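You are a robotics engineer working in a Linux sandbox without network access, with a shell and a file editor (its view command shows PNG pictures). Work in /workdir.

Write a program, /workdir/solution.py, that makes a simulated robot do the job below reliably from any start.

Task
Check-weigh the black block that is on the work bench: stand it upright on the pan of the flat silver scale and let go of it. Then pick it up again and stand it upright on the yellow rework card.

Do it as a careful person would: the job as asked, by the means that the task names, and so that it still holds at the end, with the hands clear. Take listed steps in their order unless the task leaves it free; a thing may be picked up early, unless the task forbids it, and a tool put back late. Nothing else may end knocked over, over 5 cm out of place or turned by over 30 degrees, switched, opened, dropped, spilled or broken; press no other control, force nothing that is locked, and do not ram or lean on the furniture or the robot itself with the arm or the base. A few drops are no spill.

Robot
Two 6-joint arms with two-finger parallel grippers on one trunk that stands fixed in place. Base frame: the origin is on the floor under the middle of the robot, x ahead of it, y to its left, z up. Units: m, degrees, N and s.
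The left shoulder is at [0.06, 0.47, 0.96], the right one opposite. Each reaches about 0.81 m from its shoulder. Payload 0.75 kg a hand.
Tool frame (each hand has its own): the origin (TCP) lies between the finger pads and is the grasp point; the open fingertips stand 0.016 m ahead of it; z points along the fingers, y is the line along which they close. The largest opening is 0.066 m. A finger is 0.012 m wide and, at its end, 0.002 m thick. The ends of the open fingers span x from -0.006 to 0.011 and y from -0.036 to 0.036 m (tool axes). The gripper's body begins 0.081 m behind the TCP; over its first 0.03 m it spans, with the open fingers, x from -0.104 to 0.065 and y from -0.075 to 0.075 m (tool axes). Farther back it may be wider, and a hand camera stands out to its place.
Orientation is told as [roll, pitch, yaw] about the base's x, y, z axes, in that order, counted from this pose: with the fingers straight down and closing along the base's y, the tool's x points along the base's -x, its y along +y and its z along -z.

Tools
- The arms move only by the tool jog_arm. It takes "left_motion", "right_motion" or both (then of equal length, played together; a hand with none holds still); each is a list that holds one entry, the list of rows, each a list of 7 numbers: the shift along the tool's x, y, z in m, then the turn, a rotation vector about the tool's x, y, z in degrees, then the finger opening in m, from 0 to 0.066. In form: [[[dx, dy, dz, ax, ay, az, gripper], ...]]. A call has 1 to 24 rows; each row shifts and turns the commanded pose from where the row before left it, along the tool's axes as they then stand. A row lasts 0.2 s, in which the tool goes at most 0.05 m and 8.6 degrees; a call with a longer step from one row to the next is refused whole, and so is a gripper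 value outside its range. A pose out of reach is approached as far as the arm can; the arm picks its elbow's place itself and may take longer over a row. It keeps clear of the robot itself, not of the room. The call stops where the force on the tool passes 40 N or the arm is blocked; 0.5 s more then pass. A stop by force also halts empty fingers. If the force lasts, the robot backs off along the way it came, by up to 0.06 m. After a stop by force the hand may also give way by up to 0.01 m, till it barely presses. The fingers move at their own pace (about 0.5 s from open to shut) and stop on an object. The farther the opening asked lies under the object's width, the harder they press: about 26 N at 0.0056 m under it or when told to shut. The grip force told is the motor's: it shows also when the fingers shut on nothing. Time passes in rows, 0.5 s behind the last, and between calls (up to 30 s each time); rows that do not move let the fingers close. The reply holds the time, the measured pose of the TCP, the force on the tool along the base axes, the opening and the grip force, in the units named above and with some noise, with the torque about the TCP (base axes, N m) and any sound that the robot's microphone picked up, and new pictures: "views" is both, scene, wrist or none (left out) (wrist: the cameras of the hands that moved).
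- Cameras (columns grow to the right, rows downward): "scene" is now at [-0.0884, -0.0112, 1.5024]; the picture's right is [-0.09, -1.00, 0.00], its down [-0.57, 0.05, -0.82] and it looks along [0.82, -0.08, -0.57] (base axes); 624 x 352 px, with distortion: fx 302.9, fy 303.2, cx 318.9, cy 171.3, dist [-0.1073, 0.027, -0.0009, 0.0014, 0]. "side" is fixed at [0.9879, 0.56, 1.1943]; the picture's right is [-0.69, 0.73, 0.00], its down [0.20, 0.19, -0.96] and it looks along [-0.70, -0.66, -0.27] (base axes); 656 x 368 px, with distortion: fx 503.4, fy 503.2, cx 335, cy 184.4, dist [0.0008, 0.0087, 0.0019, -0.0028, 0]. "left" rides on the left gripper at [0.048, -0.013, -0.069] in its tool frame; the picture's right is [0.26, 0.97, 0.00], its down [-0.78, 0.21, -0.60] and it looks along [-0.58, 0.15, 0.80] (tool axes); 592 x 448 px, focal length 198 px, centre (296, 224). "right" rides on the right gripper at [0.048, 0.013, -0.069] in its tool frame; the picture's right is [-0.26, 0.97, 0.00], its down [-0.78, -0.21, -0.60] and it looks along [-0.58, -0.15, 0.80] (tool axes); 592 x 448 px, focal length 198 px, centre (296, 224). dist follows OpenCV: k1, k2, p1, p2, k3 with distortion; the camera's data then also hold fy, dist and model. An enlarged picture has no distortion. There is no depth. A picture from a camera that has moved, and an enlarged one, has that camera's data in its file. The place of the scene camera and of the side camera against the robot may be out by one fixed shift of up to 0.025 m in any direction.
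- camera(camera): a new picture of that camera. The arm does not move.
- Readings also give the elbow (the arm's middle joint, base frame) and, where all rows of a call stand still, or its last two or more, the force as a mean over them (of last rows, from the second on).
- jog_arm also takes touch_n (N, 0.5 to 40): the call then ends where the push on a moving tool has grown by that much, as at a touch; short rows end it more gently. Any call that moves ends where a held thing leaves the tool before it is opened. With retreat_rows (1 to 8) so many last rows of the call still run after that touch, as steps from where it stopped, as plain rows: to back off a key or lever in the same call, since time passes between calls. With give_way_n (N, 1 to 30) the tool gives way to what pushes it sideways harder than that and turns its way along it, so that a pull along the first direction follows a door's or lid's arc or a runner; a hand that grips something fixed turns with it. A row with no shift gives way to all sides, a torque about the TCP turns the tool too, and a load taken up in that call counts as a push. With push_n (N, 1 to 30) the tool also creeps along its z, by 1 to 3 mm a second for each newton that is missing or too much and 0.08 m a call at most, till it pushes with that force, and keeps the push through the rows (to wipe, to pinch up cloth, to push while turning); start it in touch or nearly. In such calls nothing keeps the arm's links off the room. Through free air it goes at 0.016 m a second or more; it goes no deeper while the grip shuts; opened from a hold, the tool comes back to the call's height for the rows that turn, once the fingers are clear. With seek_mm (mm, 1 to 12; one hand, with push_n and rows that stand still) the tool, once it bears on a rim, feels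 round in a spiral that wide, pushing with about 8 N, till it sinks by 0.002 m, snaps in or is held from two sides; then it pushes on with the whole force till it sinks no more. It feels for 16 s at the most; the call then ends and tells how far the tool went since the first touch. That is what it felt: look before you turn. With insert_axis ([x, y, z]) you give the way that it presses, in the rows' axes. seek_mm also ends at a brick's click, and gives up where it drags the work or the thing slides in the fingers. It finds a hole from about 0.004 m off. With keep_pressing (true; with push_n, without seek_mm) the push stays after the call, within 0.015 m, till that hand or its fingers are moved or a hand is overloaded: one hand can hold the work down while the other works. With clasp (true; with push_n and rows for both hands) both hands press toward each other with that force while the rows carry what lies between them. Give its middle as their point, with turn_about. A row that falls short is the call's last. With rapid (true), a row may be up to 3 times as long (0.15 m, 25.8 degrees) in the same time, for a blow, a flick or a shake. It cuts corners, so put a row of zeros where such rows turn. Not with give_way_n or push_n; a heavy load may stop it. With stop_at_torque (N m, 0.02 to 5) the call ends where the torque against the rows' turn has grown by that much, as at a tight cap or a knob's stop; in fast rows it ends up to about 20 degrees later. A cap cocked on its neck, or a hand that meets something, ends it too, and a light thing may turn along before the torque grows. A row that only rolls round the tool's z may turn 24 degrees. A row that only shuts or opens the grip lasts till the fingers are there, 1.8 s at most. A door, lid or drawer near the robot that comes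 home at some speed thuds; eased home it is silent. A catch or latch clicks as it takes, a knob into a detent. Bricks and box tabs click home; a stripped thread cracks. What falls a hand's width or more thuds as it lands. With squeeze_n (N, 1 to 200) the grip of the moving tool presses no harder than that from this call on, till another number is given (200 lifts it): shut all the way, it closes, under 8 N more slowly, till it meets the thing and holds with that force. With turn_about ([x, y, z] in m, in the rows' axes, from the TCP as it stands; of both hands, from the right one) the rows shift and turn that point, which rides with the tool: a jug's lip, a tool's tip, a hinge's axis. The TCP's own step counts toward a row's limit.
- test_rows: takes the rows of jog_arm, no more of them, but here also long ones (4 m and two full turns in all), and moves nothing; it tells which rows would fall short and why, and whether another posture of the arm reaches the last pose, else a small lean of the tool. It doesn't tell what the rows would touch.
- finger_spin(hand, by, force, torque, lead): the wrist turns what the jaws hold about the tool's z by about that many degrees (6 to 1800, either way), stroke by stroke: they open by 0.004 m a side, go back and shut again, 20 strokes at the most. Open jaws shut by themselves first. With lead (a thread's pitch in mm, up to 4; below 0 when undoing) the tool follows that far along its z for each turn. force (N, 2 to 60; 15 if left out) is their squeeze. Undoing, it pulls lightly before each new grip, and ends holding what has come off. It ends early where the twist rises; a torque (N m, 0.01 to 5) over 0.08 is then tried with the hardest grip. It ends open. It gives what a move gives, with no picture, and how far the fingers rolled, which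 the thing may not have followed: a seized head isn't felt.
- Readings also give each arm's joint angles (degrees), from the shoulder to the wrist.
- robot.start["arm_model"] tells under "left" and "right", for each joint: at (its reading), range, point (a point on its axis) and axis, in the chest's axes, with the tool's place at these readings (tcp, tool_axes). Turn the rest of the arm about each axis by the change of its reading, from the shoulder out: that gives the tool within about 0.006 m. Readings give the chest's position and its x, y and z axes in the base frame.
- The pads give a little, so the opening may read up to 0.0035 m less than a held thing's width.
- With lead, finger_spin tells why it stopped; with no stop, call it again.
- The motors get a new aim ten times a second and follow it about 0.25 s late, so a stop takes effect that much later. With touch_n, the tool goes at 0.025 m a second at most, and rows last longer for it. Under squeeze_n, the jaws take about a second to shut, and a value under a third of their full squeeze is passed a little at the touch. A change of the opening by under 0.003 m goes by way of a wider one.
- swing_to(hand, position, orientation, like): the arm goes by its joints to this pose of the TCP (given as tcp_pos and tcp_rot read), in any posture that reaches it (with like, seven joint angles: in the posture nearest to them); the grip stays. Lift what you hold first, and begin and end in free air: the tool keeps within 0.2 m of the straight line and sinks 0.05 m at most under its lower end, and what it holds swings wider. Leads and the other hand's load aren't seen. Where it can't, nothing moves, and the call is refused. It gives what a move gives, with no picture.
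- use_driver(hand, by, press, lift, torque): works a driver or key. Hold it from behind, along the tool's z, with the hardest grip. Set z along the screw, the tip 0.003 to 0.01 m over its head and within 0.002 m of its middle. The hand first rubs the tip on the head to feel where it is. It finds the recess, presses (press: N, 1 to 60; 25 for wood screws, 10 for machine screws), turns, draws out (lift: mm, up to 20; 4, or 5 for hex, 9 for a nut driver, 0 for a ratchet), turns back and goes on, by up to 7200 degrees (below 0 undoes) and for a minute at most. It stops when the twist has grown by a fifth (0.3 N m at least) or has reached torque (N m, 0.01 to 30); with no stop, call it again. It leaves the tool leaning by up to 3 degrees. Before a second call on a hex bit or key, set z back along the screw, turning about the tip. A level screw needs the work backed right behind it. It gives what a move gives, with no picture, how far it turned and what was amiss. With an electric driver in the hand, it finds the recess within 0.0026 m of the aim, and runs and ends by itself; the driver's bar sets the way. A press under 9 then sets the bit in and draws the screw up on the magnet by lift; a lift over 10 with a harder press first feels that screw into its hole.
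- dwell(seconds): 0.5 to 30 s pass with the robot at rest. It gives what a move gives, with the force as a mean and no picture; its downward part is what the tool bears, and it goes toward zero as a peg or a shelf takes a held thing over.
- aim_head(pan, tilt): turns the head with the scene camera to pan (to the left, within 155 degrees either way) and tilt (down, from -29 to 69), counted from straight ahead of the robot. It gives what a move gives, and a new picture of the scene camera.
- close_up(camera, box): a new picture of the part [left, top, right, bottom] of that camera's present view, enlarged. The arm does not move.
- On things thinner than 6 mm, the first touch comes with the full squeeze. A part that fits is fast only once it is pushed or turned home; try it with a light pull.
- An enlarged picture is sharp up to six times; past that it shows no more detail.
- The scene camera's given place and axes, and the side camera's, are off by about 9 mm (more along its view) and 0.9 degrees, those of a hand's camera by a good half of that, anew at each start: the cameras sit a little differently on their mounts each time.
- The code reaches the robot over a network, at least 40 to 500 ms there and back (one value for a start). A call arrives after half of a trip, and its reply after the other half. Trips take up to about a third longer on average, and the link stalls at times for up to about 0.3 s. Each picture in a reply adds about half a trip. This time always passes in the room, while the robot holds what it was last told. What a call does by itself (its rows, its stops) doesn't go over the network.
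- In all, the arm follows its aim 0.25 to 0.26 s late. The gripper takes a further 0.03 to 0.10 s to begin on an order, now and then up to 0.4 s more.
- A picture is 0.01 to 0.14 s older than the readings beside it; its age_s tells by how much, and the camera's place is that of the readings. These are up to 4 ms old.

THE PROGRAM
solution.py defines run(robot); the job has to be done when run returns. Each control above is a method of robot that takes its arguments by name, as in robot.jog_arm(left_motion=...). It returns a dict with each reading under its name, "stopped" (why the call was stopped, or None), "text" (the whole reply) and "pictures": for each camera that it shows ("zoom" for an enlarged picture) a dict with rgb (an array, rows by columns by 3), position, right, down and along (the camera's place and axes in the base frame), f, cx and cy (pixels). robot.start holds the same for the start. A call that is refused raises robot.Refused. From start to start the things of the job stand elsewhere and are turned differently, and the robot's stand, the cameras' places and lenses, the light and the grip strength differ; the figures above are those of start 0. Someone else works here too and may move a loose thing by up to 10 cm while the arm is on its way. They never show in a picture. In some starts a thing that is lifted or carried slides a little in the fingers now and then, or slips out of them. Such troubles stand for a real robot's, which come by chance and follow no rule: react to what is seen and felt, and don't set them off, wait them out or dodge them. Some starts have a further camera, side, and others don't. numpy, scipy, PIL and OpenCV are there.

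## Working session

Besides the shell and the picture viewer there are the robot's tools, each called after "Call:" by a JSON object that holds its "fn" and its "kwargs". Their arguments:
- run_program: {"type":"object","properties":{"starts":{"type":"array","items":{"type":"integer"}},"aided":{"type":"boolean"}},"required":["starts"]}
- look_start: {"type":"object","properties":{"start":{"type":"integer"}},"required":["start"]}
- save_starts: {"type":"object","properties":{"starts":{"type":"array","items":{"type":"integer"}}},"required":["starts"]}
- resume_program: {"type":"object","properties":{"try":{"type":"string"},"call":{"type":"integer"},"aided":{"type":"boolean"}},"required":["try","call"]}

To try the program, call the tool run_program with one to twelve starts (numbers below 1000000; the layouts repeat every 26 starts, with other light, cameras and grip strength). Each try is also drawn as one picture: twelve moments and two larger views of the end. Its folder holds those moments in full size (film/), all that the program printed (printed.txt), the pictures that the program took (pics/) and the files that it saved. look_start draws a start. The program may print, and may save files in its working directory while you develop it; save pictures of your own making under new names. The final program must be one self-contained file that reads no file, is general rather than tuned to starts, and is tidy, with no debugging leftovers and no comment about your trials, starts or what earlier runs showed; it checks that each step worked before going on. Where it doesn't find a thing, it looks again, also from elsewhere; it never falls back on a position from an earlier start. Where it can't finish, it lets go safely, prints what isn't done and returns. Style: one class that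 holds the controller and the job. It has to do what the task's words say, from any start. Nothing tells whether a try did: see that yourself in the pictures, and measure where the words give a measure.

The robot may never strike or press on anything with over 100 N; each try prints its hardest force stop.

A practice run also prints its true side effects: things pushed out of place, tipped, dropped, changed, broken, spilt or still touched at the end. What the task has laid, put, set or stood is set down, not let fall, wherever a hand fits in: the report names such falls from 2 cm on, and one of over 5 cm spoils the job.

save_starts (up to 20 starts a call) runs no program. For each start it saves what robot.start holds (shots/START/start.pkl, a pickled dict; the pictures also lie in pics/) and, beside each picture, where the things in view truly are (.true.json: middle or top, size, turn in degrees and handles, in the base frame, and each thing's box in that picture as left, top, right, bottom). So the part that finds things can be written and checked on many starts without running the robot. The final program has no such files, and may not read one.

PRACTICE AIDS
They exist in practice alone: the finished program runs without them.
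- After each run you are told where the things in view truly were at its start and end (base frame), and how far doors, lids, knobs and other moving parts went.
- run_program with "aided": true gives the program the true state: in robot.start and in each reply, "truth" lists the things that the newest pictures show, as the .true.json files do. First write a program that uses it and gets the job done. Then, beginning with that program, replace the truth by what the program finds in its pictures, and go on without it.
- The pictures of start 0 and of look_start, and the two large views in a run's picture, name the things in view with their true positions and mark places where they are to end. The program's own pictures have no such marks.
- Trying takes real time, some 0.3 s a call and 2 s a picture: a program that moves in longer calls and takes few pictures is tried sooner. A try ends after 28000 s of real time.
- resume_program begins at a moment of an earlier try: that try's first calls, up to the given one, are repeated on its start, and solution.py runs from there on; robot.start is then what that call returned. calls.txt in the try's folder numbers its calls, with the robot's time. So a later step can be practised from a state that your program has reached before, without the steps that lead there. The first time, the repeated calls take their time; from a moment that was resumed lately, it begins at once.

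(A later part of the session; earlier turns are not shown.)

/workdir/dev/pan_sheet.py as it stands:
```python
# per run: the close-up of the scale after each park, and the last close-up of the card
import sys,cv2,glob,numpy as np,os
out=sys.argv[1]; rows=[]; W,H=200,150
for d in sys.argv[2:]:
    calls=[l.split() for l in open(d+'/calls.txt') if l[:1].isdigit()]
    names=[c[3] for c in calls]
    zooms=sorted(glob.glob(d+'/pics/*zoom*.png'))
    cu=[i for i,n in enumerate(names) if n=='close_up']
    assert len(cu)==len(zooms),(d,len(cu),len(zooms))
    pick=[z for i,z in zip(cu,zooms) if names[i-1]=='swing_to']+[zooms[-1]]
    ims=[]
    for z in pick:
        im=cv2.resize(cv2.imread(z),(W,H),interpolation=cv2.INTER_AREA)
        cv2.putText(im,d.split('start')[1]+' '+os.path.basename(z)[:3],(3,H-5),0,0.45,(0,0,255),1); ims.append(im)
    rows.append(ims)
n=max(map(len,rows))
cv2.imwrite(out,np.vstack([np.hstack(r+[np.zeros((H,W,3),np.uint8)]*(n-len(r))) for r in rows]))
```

Call:
{"fn": "run_program", "kwargs": {"starts": [5191,5137]}}

```text
start 5191: the program ran to its end; ended at 236 s after 181 calls; force stops 0; side effects: none; picture: runs/029_start5191/film.png
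truly, at the start (base frame, m): black block middle [0.349, 0.059, 0.898], turned 162.0 degrees; parts scale pan top [0.498, 0.358, 0.868], turned -90.0 degrees; rework card middle [0.624, 0.102, 0.85], turned -18.0 degrees; parts scale middle [0.48, 0.358, 0.859], turned -90.0 degrees; parts scale tare button middle [0.394, 0.303, 0.869], slid to -0.0 (shut 0.0, open 0.002); plug gauge middle [0.576, 0.713, 0.856], turned -78.0 degrees; pivot bush middle [0.628, -0.208, 0.863], turned -50.0 degrees
truly, at the end (base frame, m): black block middle [0.628, 0.098, 0.898], turned 148.0 degrees; parts scale pan top [0.498, 0.358, 0.868], turned -90.0 degrees; rework card middle [0.624, 0.102, 0.85], turned -18.0 degrees; parts scale tare button middle [0.394, 0.303, 0.869], slid to -0.0 (shut 0.0, open 0.002); parts scale middle [0.48, 0.358, 0.859], turned -90.0 degrees; oil cup middle [0.56, -0.62, 0.885], turned -90.0 degrees; stop button middle [0.675, -0.47, 0.943], slid to -0.0 (shut 0.0, open 0.004); line start button middle [0.675, -0.375, 0.943], slid to -0.0 (shut 0.0, open 0.004); reset button middle [0.675, -0.565, 0.943], slid to -0.0 (shut 0.0, open 0.004); emergency stop button middle [0.675, -0.662, 0.965], slid to 0.0 (shut 0.0, open 0.007); pivot bush middle [0.627, -0.253, 0.864], turned -76.0 degrees; plug gauge middle [0.576, 0.713, 0.856], turned -78.0 degrees; pivot bush middle [0.602, -0.192, 0.863], turned -90.0 degrees; near belt button middle [0.765, -0.47, 0.943], slid to -0.0 (shut 0.0, open 0.004); pivot bush middle [0.628, -0.208, 0.863], turned -50.0 degrees; far belt button middle [0.765, -0.375, 0.943], slid to -0.0 (shut 0.0, open 0.004)
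truly, parts that move: parts scale tare button slides from 0 (shut) to 2 (open) mm: -0 at the start, -0 to -0 on the way, -0 at the end; stop button slides from 0 (shut) to 4 (open) mm: -0 at the start, -0 to -0 on the way, -0 at the end; line start button slides from 0 (shut) to 4 (open) mm: -0 at the start, -0 to -0 on the way, -0 at the end; reset button slides from 0 (shut) to 4 (open) mm: -0 at the start, -0 to -0 on the way, -0 at the end; near belt button slides from 0 (shut) to 4 (open) mm: -0 at the start, -0 to -0 on the way, -0 at the end; far belt button slides from 0 (shut) to 4 (open) mm: -0 at the start, -0 to -0 on the way, -0 at the end; emergency stop button slides from 0 (shut) to 7 (open) mm: 0 at the start, 0 to 0 on the way, 0 at the end
the block has slid in the left hand
Done: the block was stood on the scale and now stands on the rework card.

start 5137: the program ran to its end; ended at 573 s after 370 calls; force stops 0; side effects: none; picture: runs/029_start5137/film.png
truly, at the start (base frame, m): black block middle [0.255, 0.137, 0.898], turned -94.0 degrees; parts scale pan top [0.458, 0.18, 0.868], turned -90.0 degrees; rework card middle [0.562, -0.043, 0.85], turned 149.0 degrees; parts scale tare button middle [0.354, 0.125, 0.869], slid to -0.0 (shut 0.0, open 0.002); parts scale middle [0.44, 0.18, 0.859], turned -90.0 degrees; pivot bush middle [0.602, -0.242, 0.863], turned -90.0 degrees; pivot bush middle [0.598, -0.272, 0.863], turned -70.0 degrees; pivot bush middle [0.628, -0.258, 0.863], turned -50.0 degrees; pivot bush middle [0.627, -0.303, 0.864], turned -76.0 degrees; parts bin middle [0.66, -0.27, 0.885], turned -90.0 degrees; plug gauge middle [0.536, 0.535, 0.856], turned -78.0 degrees; pivot bush middle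 [0.674, -0.29, 0.864], turned 34.0 degrees
truly, at the end (base frame, m): black block middle [0.569, -0.038, 0.898], turned -141.0 degrees; parts scale pan top [0.458, 0.18, 0.868], turned -90.0 degrees; rework card middle [0.562, -0.043, 0.85], turned 149.0 degrees; plug gauge middle [0.536, 0.535, 0.856], turned -78.0 degrees; line start button middle [0.675, -0.425, 0.943], slid to -0.0 (shut 0.0, open 0.004); stop button middle [0.675, -0.52, 0.943], slid to -0.0 (shut 0.0, open 0.004); parts scale middle [0.44, 0.18, 0.859], turned -90.0 degrees; oil cup middle [0.56, -0.67, 0.885], turned -90.0 degrees; pivot bush middle [0.598, -0.272, 0.863], turned -70.0 degrees; pivot bush middle [0.627, -0.303, 0.864], turned -76.0 degrees; reset button middle [0.675, -0.615, 0.943], slid to -0.0 (shut 0.0, open 0.004); parts scale tare button middle [0.354, 0.125, 0.869], slid to -0.0 (shut 0.0, open 0.002); pivot bush middle [0.602, -0.242, 0.863], turned -90.0 degrees; pivot bush middle [0.628, -0.258, 0.863], turned -50.0 degrees; parts bin middle [0.66, -0.27, 0.885], turned -90.0 degrees; pivot bush middle [0.674, -0.29, 0.864], turned 34.0 degrees
truly, parts that move: parts scale tare button slides from 0 (shut) to 2 (open) mm: -0 at the start, -0 to -0 on the way, -0 at the end; reset button slides from 0 (shut) to 4 (open) mm: -0 at the start, -0 to -0 on the way, -0 at the end; emergency stop button slides from 0 (shut) to 7 (open) mm: 0 at the start, 0 to 0 on the way, 0 at the end; far belt button slides from 0 (shut) to 4 (open) mm: -0 at the start, -0 to -0 on the way, -0 at the end; near belt button slides from 0 (shut) to 4 (open) mm: -0 at the start, -0 to -0 on the way, -0 at the end; line start button slides from 0 (shut) to 4 (open) mm: -0 at the start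, -0 to -0 on the way, -0 at the end; stop button slides from 0 (shut) to 4 (open) mm: -0 at the start, -0 to -0 on the way, -0 at the end
the block has slid in the left hand
the block has slid in the left hand
the block has slid in the left hand
the block has slid in the left hand
Done: the block was stood on the scale and now stands on the rework card.
```

Call:
{"fn": "run_program", "kwargs": {"starts": [6002,6029,6056,6083,6110,6137,6164,6191,6218,6245,6272,6299]}}

```text
start 6002: the program ran to its end; ended at 224 s after 196 calls; force stops 0; side effects: none; picture: runs/030_start6002/film.png
truly, at the start (base frame, m): black block middle [0.361, -0.078, 0.898], turned -23.0 degrees; parts scale pan top [0.498, 0.219, 0.868], turned -90.0 degrees; rework card middle [0.577, -0.082, 0.85], turned -35.0 degrees; parts scale tare button middle [0.394, 0.164, 0.869], slid to -0.0 (shut 0.0, open 0.002); parts scale middle [0.48, 0.219, 0.859], turned -90.0 degrees; pivot bush middle [0.602, -0.242, 0.863], turned -90.0 degrees; pivot bush middle [0.598, -0.272, 0.863], turned -70.0 degrees; pivot bush middle [0.628, -0.258, 0.863], turned -50.0 degrees; pivot bush middle [0.627, -0.303, 0.864], turned -76.0 degrees; parts bin middle [0.66, -0.27, 0.885], turned -90.0 degrees; pivot bush middle [0.674, -0.29, 0.864], turned 34.0 degrees
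truly, at the end (base frame, m): black block middle [0.581, -0.079, 0.898], turned -146.0 degrees; parts scale pan top [0.498, 0.219, 0.868], turned -90.0 degrees; rework card middle [0.577, -0.082, 0.85], turned -35.0 degrees; line start button middle [0.675, -0.425, 0.943], slid to -0.0 (shut 0.0, open 0.004); plug gauge middle [0.576, 0.574, 0.856], turned -78.0 degrees; parts scale middle [0.48, 0.219, 0.859], turned -90.0 degrees; stop button middle [0.675, -0.52, 0.943], slid to -0.0 (shut 0.0, open 0.004); oil cup middle [0.56, -0.67, 0.885], turned -90.0 degrees; parts scale tare button middle [0.394, 0.164, 0.869], slid to -0.0 (shut 0.0, open 0.002); pivot bush middle [0.598, -0.272, 0.863], turned -70.0 degrees; pivot bush middle [0.627, -0.303, 0.864], turned -76.0 degrees; reset button middle [0.675, -0.615, 0.943], slid to -0.0 (shut 0.0, open 0.004); pivot bush middle [0.602, -0.242, 0.863], turned -90.0 degrees; pivot bush middle [0.628, -0.258, 0.863], turned -50.0 degrees; parts bin middle [0.66, -0.27, 0.885], turned -90.0 degrees; pivot bush middle [0.674, -0.29, 0.864], turned 34.0 degrees
truly, parts that move: parts scale tare button slides from 0 (shut) to 2 (open) mm: -0 at the start, -0 to -0 on the way, -0 at the end; reset button slides from 0 (shut) to 4 (open) mm: -0 at the start, -0 to -0 on the way, -0 at the end; emergency stop button slides from 0 (shut) to 7 (open) mm: 0 at the start, 0 to 0 on the way, 0 at the end; far belt button slides from 0 (shut) to 4 (open) mm: -0 at the start, -0 to -0 on the way, -0 at the end; near belt button slides from 0 (shut) to 4 (open) mm: -0 at the start, -0 to -0 on the way, -0 at the end; line start button slides from 0 (shut) to 4 (open) mm: -0 at the start, -0 to -0 on the way, -0 at the end; stop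 button slides from 0 (shut) to 4 (open) mm: -0 at the start, -0 to -0 on the way, -0 at the end; line direction switch turns from -40 (shut) to 40 (open) degrees: -40 at the start, -40 to -40 on the way, -40 at the end
Done: the block was stood on the scale and now stands on the rework card.

start 6029: the program ran to its end; ended at 255 s after 239 calls; force stops 0; side effects: none; picture: runs/030_start6029/film.png
truly, at the start (base frame, m): black block middle [0.434, -0.044, 0.898], turned 83.0 degrees; parts scale pan top [0.548, 0.264, 0.868], turned -90.0 degrees; rework card middle [0.588, 0.03, 0.85], turned 164.0 degrees; parts scale tare button middle [0.444, 0.209, 0.869], slid to -0.0 (shut 0.0, open 0.002); parts scale middle [0.53, 0.264, 0.859], turned -90.0 degrees
truly, at the end (base frame, m): black block middle [0.594, 0.025, 0.898], turned 147.0 degrees; parts scale pan top [0.548, 0.264, 0.868], turned -90.0 degrees; rework card middle [0.588, 0.03, 0.85], turned 164.0 degrees; parts scale tare button middle [0.444, 0.209, 0.869], slid to -0.0 (shut 0.0, open 0.002); parts scale middle [0.53, 0.264, 0.859], turned -90.0 degrees; oil cup middle [0.61, -0.62, 0.885], turned -90.0 degrees; plug gauge middle [0.626, 0.619, 0.856], turned -78.0 degrees; stop button middle [0.725, -0.47, 0.943], slid to -0.0 (shut 0.0, open 0.004); line start button middle [0.725, -0.375, 0.943], slid to -0.0 (shut 0.0, open 0.004); reset button middle [0.725, -0.565, 0.943], slid to -0.0 (shut 0.0, open 0.004); pivot bush middle [0.677, -0.253, 0.864], turned -76.0 degrees; emergency stop button middle [0.725, -0.662, 0.965], slid to 0.0 (shut 0.0, open 0.007)
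truly, parts that move: parts scale tare button slides from 0 (shut) to 2 (open) mm: -0 at the start, -0 to -0 on the way, -0 at the end; stop button slides from 0 (shut) to 4 (open) mm: -0 at the start, -0 to -0 on the way, -0 at the end; line start button slides from 0 (shut) to 4 (open) mm: -0 at the start, -0 to -0 on the way, -0 at the end; reset button slides from 0 (shut) to 4 (open) mm: -0 at the start, -0 to -0 on the way, -0 at the end; emergency stop button slides from 0 (shut) to 7 (open) mm: 0 at the start, 0 to 0 on the way, 0 at the end
Done: the block was stood on the scale and now stands on the rework card.

start 6056: the program ran to its end; ended at 403 s after 352 calls; force stops 0; side effects: none; picture: runs/030_start6056/film.png
truly, at the start (base frame, m): black block middle [0.43, -0.156, 0.898], turned -74.0 degrees; parts scale pan top [0.598, 0.126, 0.868], turned -90.0 degrees; rework card middle [0.602, -0.053, 0.85], turned -100.0 degrees; parts scale tare button middle [0.494, 0.071, 0.869], slid to -0.0 (shut 0.0, open 0.002); pivot bush middle [0.698, -0.172, 0.863], turned -70.0 degrees; parts scale middle [0.58, 0.126, 0.859], turned -90.0 degrees; pivot bush middle [0.702, -0.142, 0.863], turned -90.0 degrees; pivot bush middle [0.727, -0.203, 0.864], turned -76.0 degrees; pivot bush middle [0.728, -0.158, 0.863], turned -50.0 degrees; line start button middle [0.775, -0.325, 0.943], slid to -0.0 (shut 0.0, open 0.004); parts bin middle [0.76, -0.17, 0.885], turned -90.0 degrees; pivot bush middle [0.774, -0.19, 0.864], turned 34.0 degrees; pivot bush middle [0.772, -0.135, 0.864], turned -131.0 degrees
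truly, at the end (base frame, m): black block middle [0.606, -0.05, 0.898], turned -134.0 degrees; parts scale pan top [0.598, 0.126, 0.868], turned -90.0 degrees; rework card middle [0.602, -0.053, 0.85], turned -100.0 degrees; oil cup middle [0.66, -0.57, 0.885], turned -90.0 degrees; plug gauge middle [0.676, 0.481, 0.856], turned -78.0 degrees; stop button middle [0.775, -0.42, 0.943], slid to -0.0 (shut 0.0, open 0.004); reset button middle [0.775, -0.515, 0.943], slid to -0.0 (shut 0.0, open 0.004)
truly, parts that move: parts scale tare button slides from 0 (shut) to 2 (open) mm: -0 at the start, -0 to -0 on the way, -0 at the end; line start button slides from 0 (shut) to 4 (open) mm: -0 at the start, -0 to -0 on the way, -0 at the end; stop button slides from 0 (shut) to 4 (open) mm: -0 at the start, -0 to -0 on the way, -0 at the end; reset button slides from 0 (shut) to 4 (open) mm: -0 at the start, -0 to -0 on the way, -0 at the end; far belt button slides from 0 (shut) to 4 (open) mm: -0 at the start, -0 to -0 on the way, -0 at the end
the block has slid in the right hand
the block has slid in the right hand
Done: the block was stood on the scale and now stands on the rework card.

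start 6083: the program ran to its end; ended at 217 s after 203 calls; force stops 0; side effects: none; picture: runs/030_start6083/film.png
truly, at the start (base frame, m): black block middle [0.34, 0.128, 0.898], turned 163.0 degrees; parts scale pan top [0.548, 0.212, 0.868], turned -90.0 degrees; rework card middle [0.575, -0.022, 0.85], turned -132.0 degrees; parts scale tare button middle [0.444, 0.157, 0.869], slid to -0.0 (shut 0.0, open 0.002); parts scale middle [0.53, 0.212, 0.859], turned -90.0 degrees; pivot bush middle [0.678, -0.158, 0.863], turned -50.0 degrees
truly, at the end (base frame, m): black block middle [0.575, -0.019, 0.898], turned 45.0 degrees; parts scale pan top [0.548, 0.212, 0.868], turned -90.0 degrees; rework card middle [0.575, -0.022, 0.85], turned -132.0 degrees; oil cup middle [0.61, -0.57, 0.885], turned -90.0 degrees; parts scale middle [0.53, 0.212, 0.859], turned -90.0 degrees; plug gauge middle [0.626, 0.567, 0.856], turned -78.0 degrees; parts scale tare button middle [0.444, 0.157, 0.869], slid to -0.0 (shut 0.0, open 0.002); stop button middle [0.725, -0.42, 0.943], slid to -0.0 (shut 0.0, open 0.004); reset button middle [0.725, -0.515, 0.943], slid to -0.0 (shut 0.0, open 0.004); line start button middle [0.725, -0.325, 0.943], slid to -0.0 (shut 0.0, open 0.004); emergency stop button middle [0.725, -0.612, 0.965], slid to 0.0 (shut 0.0, open 0.007)
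truly, parts that move: parts scale tare button slides from 0 (shut) to 2 (open) mm: -0 at the start, -0 to -0 on the way, -0 at the end; reset button slides from 0 (shut) to 4 (open) mm: -0 at the start, -0 to -0 on the way, -0 at the end; line start button slides from 0 (shut) to 4 (open) mm: -0 at the start, -0 to -0 on the way, -0 at the end; emergency stop button slides from 0 (shut) to 7 (open) mm: 0 at the start, 0 to 0 on the way, 0 at the end; stop button slides from 0 (shut) to 4 (open) mm: -0 at the start, -0 to -0 on the way, -0 at the end; far belt button slides from 0 (shut) to 4 (open) mm: -0 at the start, -0 to -0 on the way, -0 at the end; line direction switch turns from -40 (shut) to 40 (open) degrees: -40 at the start, -40 to -40 on the way, -40 at the end
Done: the block was stood on the scale and now stands on the rework card.

start 6110: the program ran to its end; ended at 334 s after 300 calls; force stops 0; side effects: none; picture: runs/030_start6110/film.png
truly, at the start (base frame, m): black block middle [0.452, 0.044, 0.898], turned 142.0 degrees; parts scale pan top [0.509, 0.28, 0.868], turned -90.0 degrees; rework card middle [0.542, 0.061, 0.85], turned -82.0 degrees; parts scale tare button middle [0.405, 0.225, 0.869], slid to -0.0 (shut 0.0, open 0.002); parts scale middle [0.491, 0.28, 0.859], turned -90.0 degrees
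truly, at the end (base frame, m): black block middle [0.541, 0.056, 0.898], turned 123.0 degrees; parts scale pan top [0.509, 0.28, 0.868], turned -90.0 degrees; rework card middle [0.542, 0.061, 0.85], turned -82.0 degrees; parts scale middle [0.491, 0.28, 0.859], turned -90.0 degrees; parts scale tare button middle [0.405, 0.225, 0.869], slid to -0.0 (shut 0.0, open 0.002); plug gauge middle [0.587, 0.635, 0.856], turned -78.0 degrees; oil cup middle [0.66, -0.57, 0.885], turned -90.0 degrees; stop button middle [0.775, -0.42, 0.943], slid to -0.0 (shut 0.0, open 0.004)
truly, parts that move: parts scale tare button slides from 0 (shut) to 2 (open) mm: -0 at the start, -0 to -0 on the way, -0 at the end; stop button slides from 0 (shut) to 4 (open) mm: -0 at the start, -0 to -0 on the way, -0 at the end; reset button slides from 0 (shut) to 4 (open) mm: -0 at the start, -0 to -0 on the way, -0 at the end; line start button slides from 0 (shut) to 4 (open) mm: -0 at the start, -0 to -0 on the way, -0 at the end
the block has slid in the left hand
the block has slid in the left hand
the block has slid in the left hand
Done: the block was stood on the scale and now stands on the rework card.

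start 6137: the program ran to its end; ended at 230 s after 221 calls; force stops 0; side effects: none; picture: runs/030_start6137/film.png
truly, at the start (base frame, m): black block middle [0.358, 0.067, 0.898], turned -59.0 degrees; parts scale pan top [0.548, 0.174, 0.868], turned -90.0 degrees; rework card middle [0.604, -0.053, 0.85], turned -137.0 degrees; parts scale tare button middle [0.444, 0.119, 0.869], slid to -0.0 (shut 0.0, open 0.002); parts scale middle [0.53, 0.174, 0.859], turned -90.0 degrees
truly, at the end (base frame, m): black block middle [0.605, -0.049, 0.898], turned -140.0 degrees; parts scale pan top [0.548, 0.174, 0.868], turned -90.0 degrees; rework card middle [0.604, -0.053, 0.85], turned -137.0 degrees; plug gauge middle [0.626, 0.529, 0.856], turned -78.0 degrees; oil cup middle [0.61, -0.62, 0.885], turned -90.0 degrees; stop button middle [0.725, -0.47, 0.943], slid to -0.0 (shut 0.0, open 0.004); parts scale middle [0.53, 0.174, 0.859], turned -90.0 degrees; line start button middle [0.725, -0.375, 0.943], slid to -0.0 (shut 0.0, open 0.004); parts scale tare button middle [0.444, 0.119, 0.869], slid to -0.0 (shut 0.0, open 0.002); reset button middle [0.725, -0.565, 0.943], slid to -0.0 (shut 0.0, open 0.004); pivot bush middle [0.648, -0.222, 0.863], turned -70.0 degrees; emergency stop button middle [0.725, -0.662, 0.965], slid to 0.0 (shut 0.0, open 0.007); pivot bush middle [0.677, -0.253, 0.864], turned -76.0 degrees
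truly, parts that move: parts scale tare button slides from 0 (shut) to 2 (open) mm: -0 at the start, -0 to -0 on the way, -0 at the end; stop button slides from 0 (shut) to 4 (open) mm: -0 at the start, -0 to -0 on the way, -0 at the end; line start button slides from 0 (shut) to 4 (open) mm: -0 at the start, -0 to -0 on the way, -0 at the end; reset button slides from 0 (shut) to 4 (open) mm: -0 at the start, -0 to -0 on the way, -0 at the end; emergency stop button slides from 0 (shut) to 7 (open) mm: 0 at the start, 0 to 0 on the way, 0 at the end; far belt button slides from 0 (shut) to 4 (open) mm: -0 at the start, -0 to -0 on the way, -0 at the end; line direction switch turns from -40 (shut) to 40 (open) degrees: -40 at the start, -40 to -40 on the way, -40 at the end
Done: the block was stood on the scale and now stands on the rework card.

start 6164: the program ran to its end; ended at 149 s after 141 calls; force stops 0; side effects: none; picture: runs/030_start6164/film.png
truly, at the start (base frame, m): black block middle [0.323, 0.152, 0.898], turned -158.0 degrees; parts scale pan top [0.548, 0.31, 0.868], turned -90.0 degrees; rework card middle [0.483, 0.013, 0.85], turned 162.0 degrees; parts scale tare button middle [0.444, 0.255, 0.869], slid to -0.0 (shut 0.0, open 0.002); parts scale middle [0.53, 0.31, 0.859], turned -90.0 degrees
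truly, at the end (base frame, m): black block middle [0.486, 0.009, 0.898], turned 151.0 degrees; parts scale pan top [0.548, 0.31, 0.868], turned -90.0 degrees; rework card middle [0.483, 0.013, 0.85], turned 163.0 degrees; parts scale tare button middle [0.444, 0.255, 0.869], slid to -0.0 (shut 0.0, open 0.002); parts scale middle [0.53, 0.31, 0.859], turned -90.0 degrees; oil cup middle [0.61, -0.62, 0.885], turned -90.0 degrees; stop button middle [0.725, -0.47, 0.943], slid to -0.0 (shut 0.0, open 0.004); line start button middle [0.725, -0.375, 0.943], slid to -0.0 (shut 0.0, open 0.004); reset button middle [0.725, -0.565, 0.943], slid to -0.0 (shut 0.0, open 0.004); plug gauge middle [0.626, 0.665, 0.856], turned -78.0 degrees; pivot bush middle [0.648, -0.222, 0.863], turned -70.0 degrees; pivot bush middle [0.677, -0.253, 0.864], turned -76.0 degrees; emergency stop button middle [0.725, -0.662, 0.965], slid to 0.0 (shut 0.0, open 0.007)
truly, parts that move: parts scale tare button slides from 0 (shut) to 2 (open) mm: -0 at the start, -0 to -0 on the way, -0 at the end; stop button slides from 0 (shut) to 4 (open) mm: -0 at the start, -0 to -0 on the way, -0 at the end; line start button slides from 0 (shut) to 4 (open) mm: -0 at the start, -0 to -0 on the way, -0 at the end; reset button slides from 0 (shut) to 4 (open) mm: -0 at the start, -0 to -0 on the way, -0 at the end; emergency stop button slides from 0 (shut) to 7 (open) mm: 0 at the start, 0 to 0 on the way, 0 at the end
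Done: the block was stood on the scale and now stands on the rework card.

start 6191: the program ran to its end; ended at 237 s after 209 calls; force stops 0; side effects: none; picture: runs/030_start6191/film.png
truly, at the start (base frame, m): black block middle [0.435, -0.009, 0.898], turned 82.0 degrees; parts scale pan top [0.548, 0.128, 0.868], turned -90.0 degrees; rework card middle [0.498, -0.135, 0.85], turned -22.0 degrees; parts scale tare button middle [0.444, 0.073, 0.869], slid to -0.0 (shut 0.0, open 0.002); parts scale middle [0.53, 0.128, 0.859], turned -90.0 degrees; pivot bush middle [0.652, -0.192, 0.863], turned -90.0 degrees
truly, at the end (base frame, m): black block middle [0.5, -0.132, 0.898], turned -11.0 degrees; parts scale pan top [0.548, 0.128, 0.868], turned -90.0 degrees; rework card middle [0.498, -0.135, 0.85], turned -22.0 degrees; plug gauge middle [0.626, 0.483, 0.856], turned -78.0 degrees; oil cup middle [0.61, -0.62, 0.885], turned -90.0 degrees; stop button middle [0.725, -0.47, 0.943], slid to -0.0 (shut 0.0, open 0.004); line start button middle [0.725, -0.375, 0.943], slid to -0.0 (shut 0.0, open 0.004); reset button middle [0.725, -0.565, 0.943], slid to -0.0 (shut 0.0, open 0.004); parts scale middle [0.53, 0.128, 0.859], turned -90.0 degrees; pivot bush middle [0.648, -0.222, 0.863], turned -70.0 degrees; emergency stop button middle [0.725, -0.662, 0.965], slid to 0.0 (shut 0.0, open 0.007); pivot bush middle [0.677, -0.253, 0.864], turned -76.0 degrees
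truly, parts that move: parts scale tare button slides from 0 (shut) to 2 (open) mm: -0 at the start, -0 to -0 on the way, -0 at the end; line start button slides from 0 (shut) to 4 (open) mm: -0 at the start, -0 to -0 on the way, -0 at the end; reset button slides from 0 (shut) to 4 (open) mm: -0 at the start, -0 to -0 on the way, -0 at the end; emergency stop button slides from 0 (shut) to 7 (open) mm: 0 at the start, 0 to 0 on the way, 0 at the end; stop button slides from 0 (shut) to 4 (open) mm: -0 at the start, -0 to -0 on the way, -0 at the end; far belt button slides from 0 (shut) to 4 (open) mm: -0 at the start, -0 to -0 on the way, -0 at the end
Done: the block was stood on the scale and now stands on the rework card.

start 6218: the program ran to its end; ended at 304 s after 254 calls; force stops 0; side effects: none; picture: runs/030_start6218/film.png
truly, at the start (base frame, m): black block middle [0.356, 0.087, 0.898], turned 155.0 degrees; parts scale pan top [0.548, 0.127, 0.868], turned -90.0 degrees; rework card middle [0.5, -0.188, 0.85], turned 27.0 degrees; parts scale tare button middle [0.444, 0.072, 0.869], slid to -0.0 (shut 0.0, open 0.002); parts scale middle [0.53, 0.127, 0.859], turned -90.0 degrees; pivot bush middle [0.652, -0.192, 0.863], turned -90.0 degrees; pivot bush middle [0.648, -0.222, 0.863], turned -70.0 degrees; pivot bush middle [0.678, -0.208, 0.863], turned -50.0 degrees; pivot bush middle [0.677, -0.253, 0.864], turned -76.0 degrees; parts bin middle [0.71, -0.22, 0.885], turned -90.0 degrees; pivot bush middle [0.722, -0.184, 0.864], turned -131.0 degrees
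truly, at the end (base frame, m): black block middle [0.505, -0.186, 0.898], turned 30.0 degrees; parts scale pan top [0.548, 0.127, 0.868], turned -90.0 degrees; rework card middle [0.5, -0.188, 0.85], turned 27.0 degrees; plug gauge middle [0.626, 0.482, 0.856], turned -78.0 degrees; oil cup middle [0.61, -0.62, 0.885], turned -90.0 degrees; stop button middle [0.725, -0.47, 0.943], slid to -0.0 (shut 0.0, open 0.004); line start button middle [0.725, -0.375, 0.943], slid to -0.0 (shut 0.0, open 0.004); reset button middle [0.725, -0.565, 0.943], slid to -0.0 (shut 0.0, open 0.004); pivot bush middle [0.648, -0.222, 0.863], turned -70.0 degrees; parts scale middle [0.53, 0.127, 0.859], turned -90.0 degrees; pivot bush middle [0.677, -0.253, 0.864], turned -76.0 degrees; emergency stop button middle [0.725, -0.662, 0.965], slid to 0.0 (shut 0.0, open 0.007)
truly, parts that move: parts scale tare button slides from 0 (shut) to 2 (open) mm: -0 at the start, -0 to -0 on the way, -0 at the end; line start button slides from 0 (shut) to 4 (open) mm: -0 at the start, -0 to -0 on the way, -0 at the end; emergency stop button slides from 0 (shut) to 7 (open) mm: 0 at the start, 0 to 0 on the way, 0 at the end; stop button slides from 0 (shut) to 4 (open) mm: -0 at the start, -0 to -0 on the way, -0 at the end; reset button slides from 0 (shut) to 4 (open) mm: -0 at the start, -0 to -0 on the way, -0 at the end
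the block has slid in the right hand
Done: the block was stood on the scale and now stands on the rework card.

start 6245: the program ran to its end; ended at 359 s after 262 calls; force stops 0; side effects: none; picture: runs/030_start6245/film.png
truly, at the start (base frame, m): black block middle [0.31, 0.006, 0.898], turned -157.0 degrees; parts scale pan top [0.537, 0.23, 0.868], turned -90.0 degrees; rework card middle [0.464, -0.069, 0.85], turned -21.0 degrees; parts scale tare button middle [0.433, 0.175, 0.869], slid to -0.0 (shut 0.0, open 0.002); pivot bush middle [0.602, -0.192, 0.863], turned -90.0 degrees; pivot bush middle [0.598, -0.222, 0.863], turned -70.0 degrees; pivot bush middle [0.628, -0.208, 0.863], turned -50.0 degrees; pivot bush middle [0.627, -0.253, 0.864], turned -76.0 degrees; parts scale middle [0.519, 0.23, 0.859], turned -90.0 degrees; parts bin middle [0.66, -0.22, 0.885], turned -90.0 degrees; pivot bush middle [0.672, -0.184, 0.864], turned -131.0 degrees; pivot bush middle [0.674, -0.239, 0.864], turned 34.0 degrees; line start button middle [0.675, -0.375, 0.943], slid to -0.0 (shut 0.0, open 0.004)
truly, at the end (base frame, m): black block middle [0.471, -0.067, 0.898], turned 177.0 degrees; parts scale pan top [0.537, 0.23, 0.868], turned -90.0 degrees; rework card middle [0.464, -0.069, 0.85], turned -21.0 degrees; oil cup middle [0.56, -0.62, 0.885], turned -90.0 degrees; stop button middle [0.675, -0.47, 0.943], slid to -0.0 (shut 0.0, open 0.004); line start button middle [0.675, -0.375, 0.943], slid to -0.0 (shut 0.0, open 0.004); parts scale middle [0.519, 0.23, 0.859], turned -90.0 degrees; parts scale tare button middle [0.433, 0.175, 0.869], slid to -0.0 (shut 0.0, open 0.002); reset button middle [0.675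, -0.565, 0.943], slid to -0.0 (shut 0.0, open 0.004); plug gauge middle [0.615, 0.585, 0.856], turned -78.0 degrees; emergency stop button middle [0.675, -0.662, 0.965], slid to 0.0 (shut 0.0, open 0.007); pivot bush middle [0.598, -0.222, 0.863], turned -70.0 degrees; pivot bush middle [0.627, -0.253, 0.864], turned -76.0 degrees; pivot bush middle [0.602, -0.192, 0.863], turned -90.0 degrees; pivot bush middle [0.628, -0.208, 0.863], turned -50.0 degrees; near belt button middle [0.765, -0.47, 0.943], slid to -0.0 (shut 0.0, open 0.004)
truly, parts that move: parts scale tare button slides from 0 (shut) to 2 (open) mm: -0 at the start, -0 to -0 on the way, -0 at the end; line start button slides from 0 (shut) to 4 (open) mm: -0 at the start, -0 to -0 on the way, -0 at the end; reset button slides from 0 (shut) to 4 (open) mm: -0 at the start, -0 to -0 on the way, -0 at the end; emergency stop button slides from 0 (shut) to 7 (open) mm: 0 at the start, 0 to 0 on the way, 0 at the end; far belt button slides from 0 (shut) to 4 (open) mm: -0 at the start, -0 to -0 on the way, -0 at the end; stop button slides from 0 (shut) to 4 (open) mm: -0 at the start, -0 to -0 on the way, -0 at the end; near belt button slides from 0 (shut) to 4 (open) mm: -0 at the start, -0 to -0 on the way, -0 at the end
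Done: the block was stood on the scale and now stands on the rework card.

start 6272: the program ran to its end; ended at 311 s after 256 calls; force stops 0; side effects: none; picture: runs/030_start6272/film.png
truly, at the start (base frame, m): black block middle [0.327, -0.021, 0.898], turned -120.0 degrees; parts scale pan top [0.548, 0.217, 0.868], turned -90.0 degrees; rework card middle [0.601, -0.057, 0.85], turned 4.0 degrees; parts scale tare button middle [0.444, 0.162, 0.869], slid to -0.0 (shut 0.0, open 0.002); parts scale middle [0.53, 0.217, 0.859], turned -90.0 degrees; pivot bush middle [0.648, -0.172, 0.863], turned -70.0 degrees; pivot bush middle [0.652, -0.142, 0.863], turned -90.0 degrees; pivot bush middle [0.678, -0.158, 0.863], turned -50.0 degrees; pivot bush middle [0.677, -0.203, 0.864], turned -76.0 degrees; parts bin middle [0.71, -0.17, 0.885], turned -90.0 degrees; pivot bush middle [0.722, -0.134, 0.864], turned -131.0 degrees; pivot bush middle [0.724, -0.189, 0.864], turned 34.0 degrees
truly, at the end (base frame, m): black block middle [0.605, -0.053, 0.898], turned -153.0 degrees; parts scale pan top [0.548, 0.217, 0.868], turned -90.0 degrees; rework card middle [0.601, -0.057, 0.85], turned 4.0 degrees; oil cup middle [0.61, -0.57, 0.885], turned -90.0 degrees; parts scale middle [0.53, 0.217, 0.859], turned -90.0 degrees; parts scale tare button middle [0.444, 0.162, 0.869], slid to -0.0 (shut 0.0, open 0.002); plug gauge middle [0.626, 0.572, 0.856], turned -78.0 degrees; stop button middle [0.725, -0.42, 0.943], slid to -0.0 (shut 0.0, open 0.004); reset button middle [0.725, -0.515, 0.943], slid to -0.0 (shut 0.0, open 0.004); line start button middle [0.725, -0.325, 0.943], slid to -0.0 (shut 0.0, open 0.004); emergency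 stop button middle [0.725, -0.612, 0.965], slid to 0.0 (shut 0.0, open 0.007)
truly, parts that move: parts scale tare button slides from 0 (shut) to 2 (open) mm: -0 at the start, -0 to -0 on the way, -0 at the end; stop button slides from 0 (shut) to 4 (open) mm: -0 at the start, -0 to -0 on the way, -0 at the end; line start button slides from 0 (shut) to 4 (open) mm: -0 at the start, -0 to -0 on the way, -0 at the end; emergency stop button slides from 0 (shut) to 7 (open) mm: 0 at the start, 0 to 0 on the way, 0 at the end; reset button slides from 0 (shut) to 4 (open) mm: -0 at the start, -0 to -0 on the way, -0 at the end
Done: the block was stood on the scale and now stands on the rework card.

start 6299: the program ran to its end; ended at 286 s after 196 calls; force stops 0; side effects: none; picture: runs/030_start6299/film.png
truly, at the start (base frame, m): black block middle [0.436, 0.174, 0.898], turned 89.0 degrees; parts scale pan top [0.595, 0.23, 0.868], turned -90.0 degrees; rework card middle [0.543, -0.068, 0.85], turned -80.0 degrees; parts scale tare button middle [0.491, 0.175, 0.869], slid to -0.0 (shut 0.0, open 0.002); parts scale middle [0.577, 0.23, 0.859], turned -90.0 degrees; pivot bush middle [0.652, -0.192, 0.863], turned -90.0 degrees; pivot bush middle [0.648, -0.222, 0.863], turned -70.0 degrees
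truly, at the end (base frame, m): black block middle [0.546, -0.065, 0.898], turned 71.0 degrees; parts scale pan top [0.595, 0.23, 0.868], turned -90.0 degrees; rework card middle [0.543, -0.068, 0.85], turned -79.0 degrees; oil cup middle [0.61, -0.62, 0.885], turned -90.0 degrees; parts scale tare button middle [0.491, 0.175, 0.869], slid to -0.0 (shut 0.0, open 0.002); parts scale middle [0.577, 0.23, 0.859], turned -90.0 degrees; stop button middle [0.725, -0.47, 0.943], slid to -0.0 (shut 0.0, open 0.004); line start button middle [0.725, -0.375, 0.943], slid to -0.0 (shut 0.0, open 0.004); reset button middle [0.725, -0.565, 0.943], slid to -0.0 (shut 0.0, open 0.004); plug gauge middle [0.673, 0.585, 0.856], turned -78.0 degrees; pivot bush middle [0.648, -0.222, 0.863], turned -70.0 degrees; emergency stop button middle [0.725, -0.662, 0.965], slid to 0.0 (shut 0.0, open 0.007); pivot bush middle [0.677, -0.253, 0.864], turned -76.0 degrees
truly, parts that move: parts scale tare button slides from 0 (shut) to 2 (open) mm: -0 at the start, -0 to -0 on the way, -0 at the end; stop button slides from 0 (shut) to 4 (open) mm: -0 at the start, -0 to -0 on the way, -0 at the end; line start button slides from 0 (shut) to 4 (open) mm: -0 at the start, -0 to -0 on the way, -0 at the end; reset button slides from 0 (shut) to 4 (open) mm: -0 at the start, -0 to -0 on the way, -0 at the end; emergency stop button slides from 0 (shut) to 7 (open) mm: 0 at the start, 0 to 0 on the way, 0 at the end; far belt button slides from 0 (shut) to 4 (open) mm: -0 at the start, -0 to -0 on the way, -0 at the end
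Done: the block was stood on the scale and now stands on the rework card.
```

```bash
cd /workdir && python3 dev/pan_sheet.py /tmp/a.png $(ls -d runs/030_* | head -6) && python3 dev/pan_sheet.py /tmp/b.png $(ls -d runs/030_* | tail -6) runs/029_*
```

```text
(no output)
```

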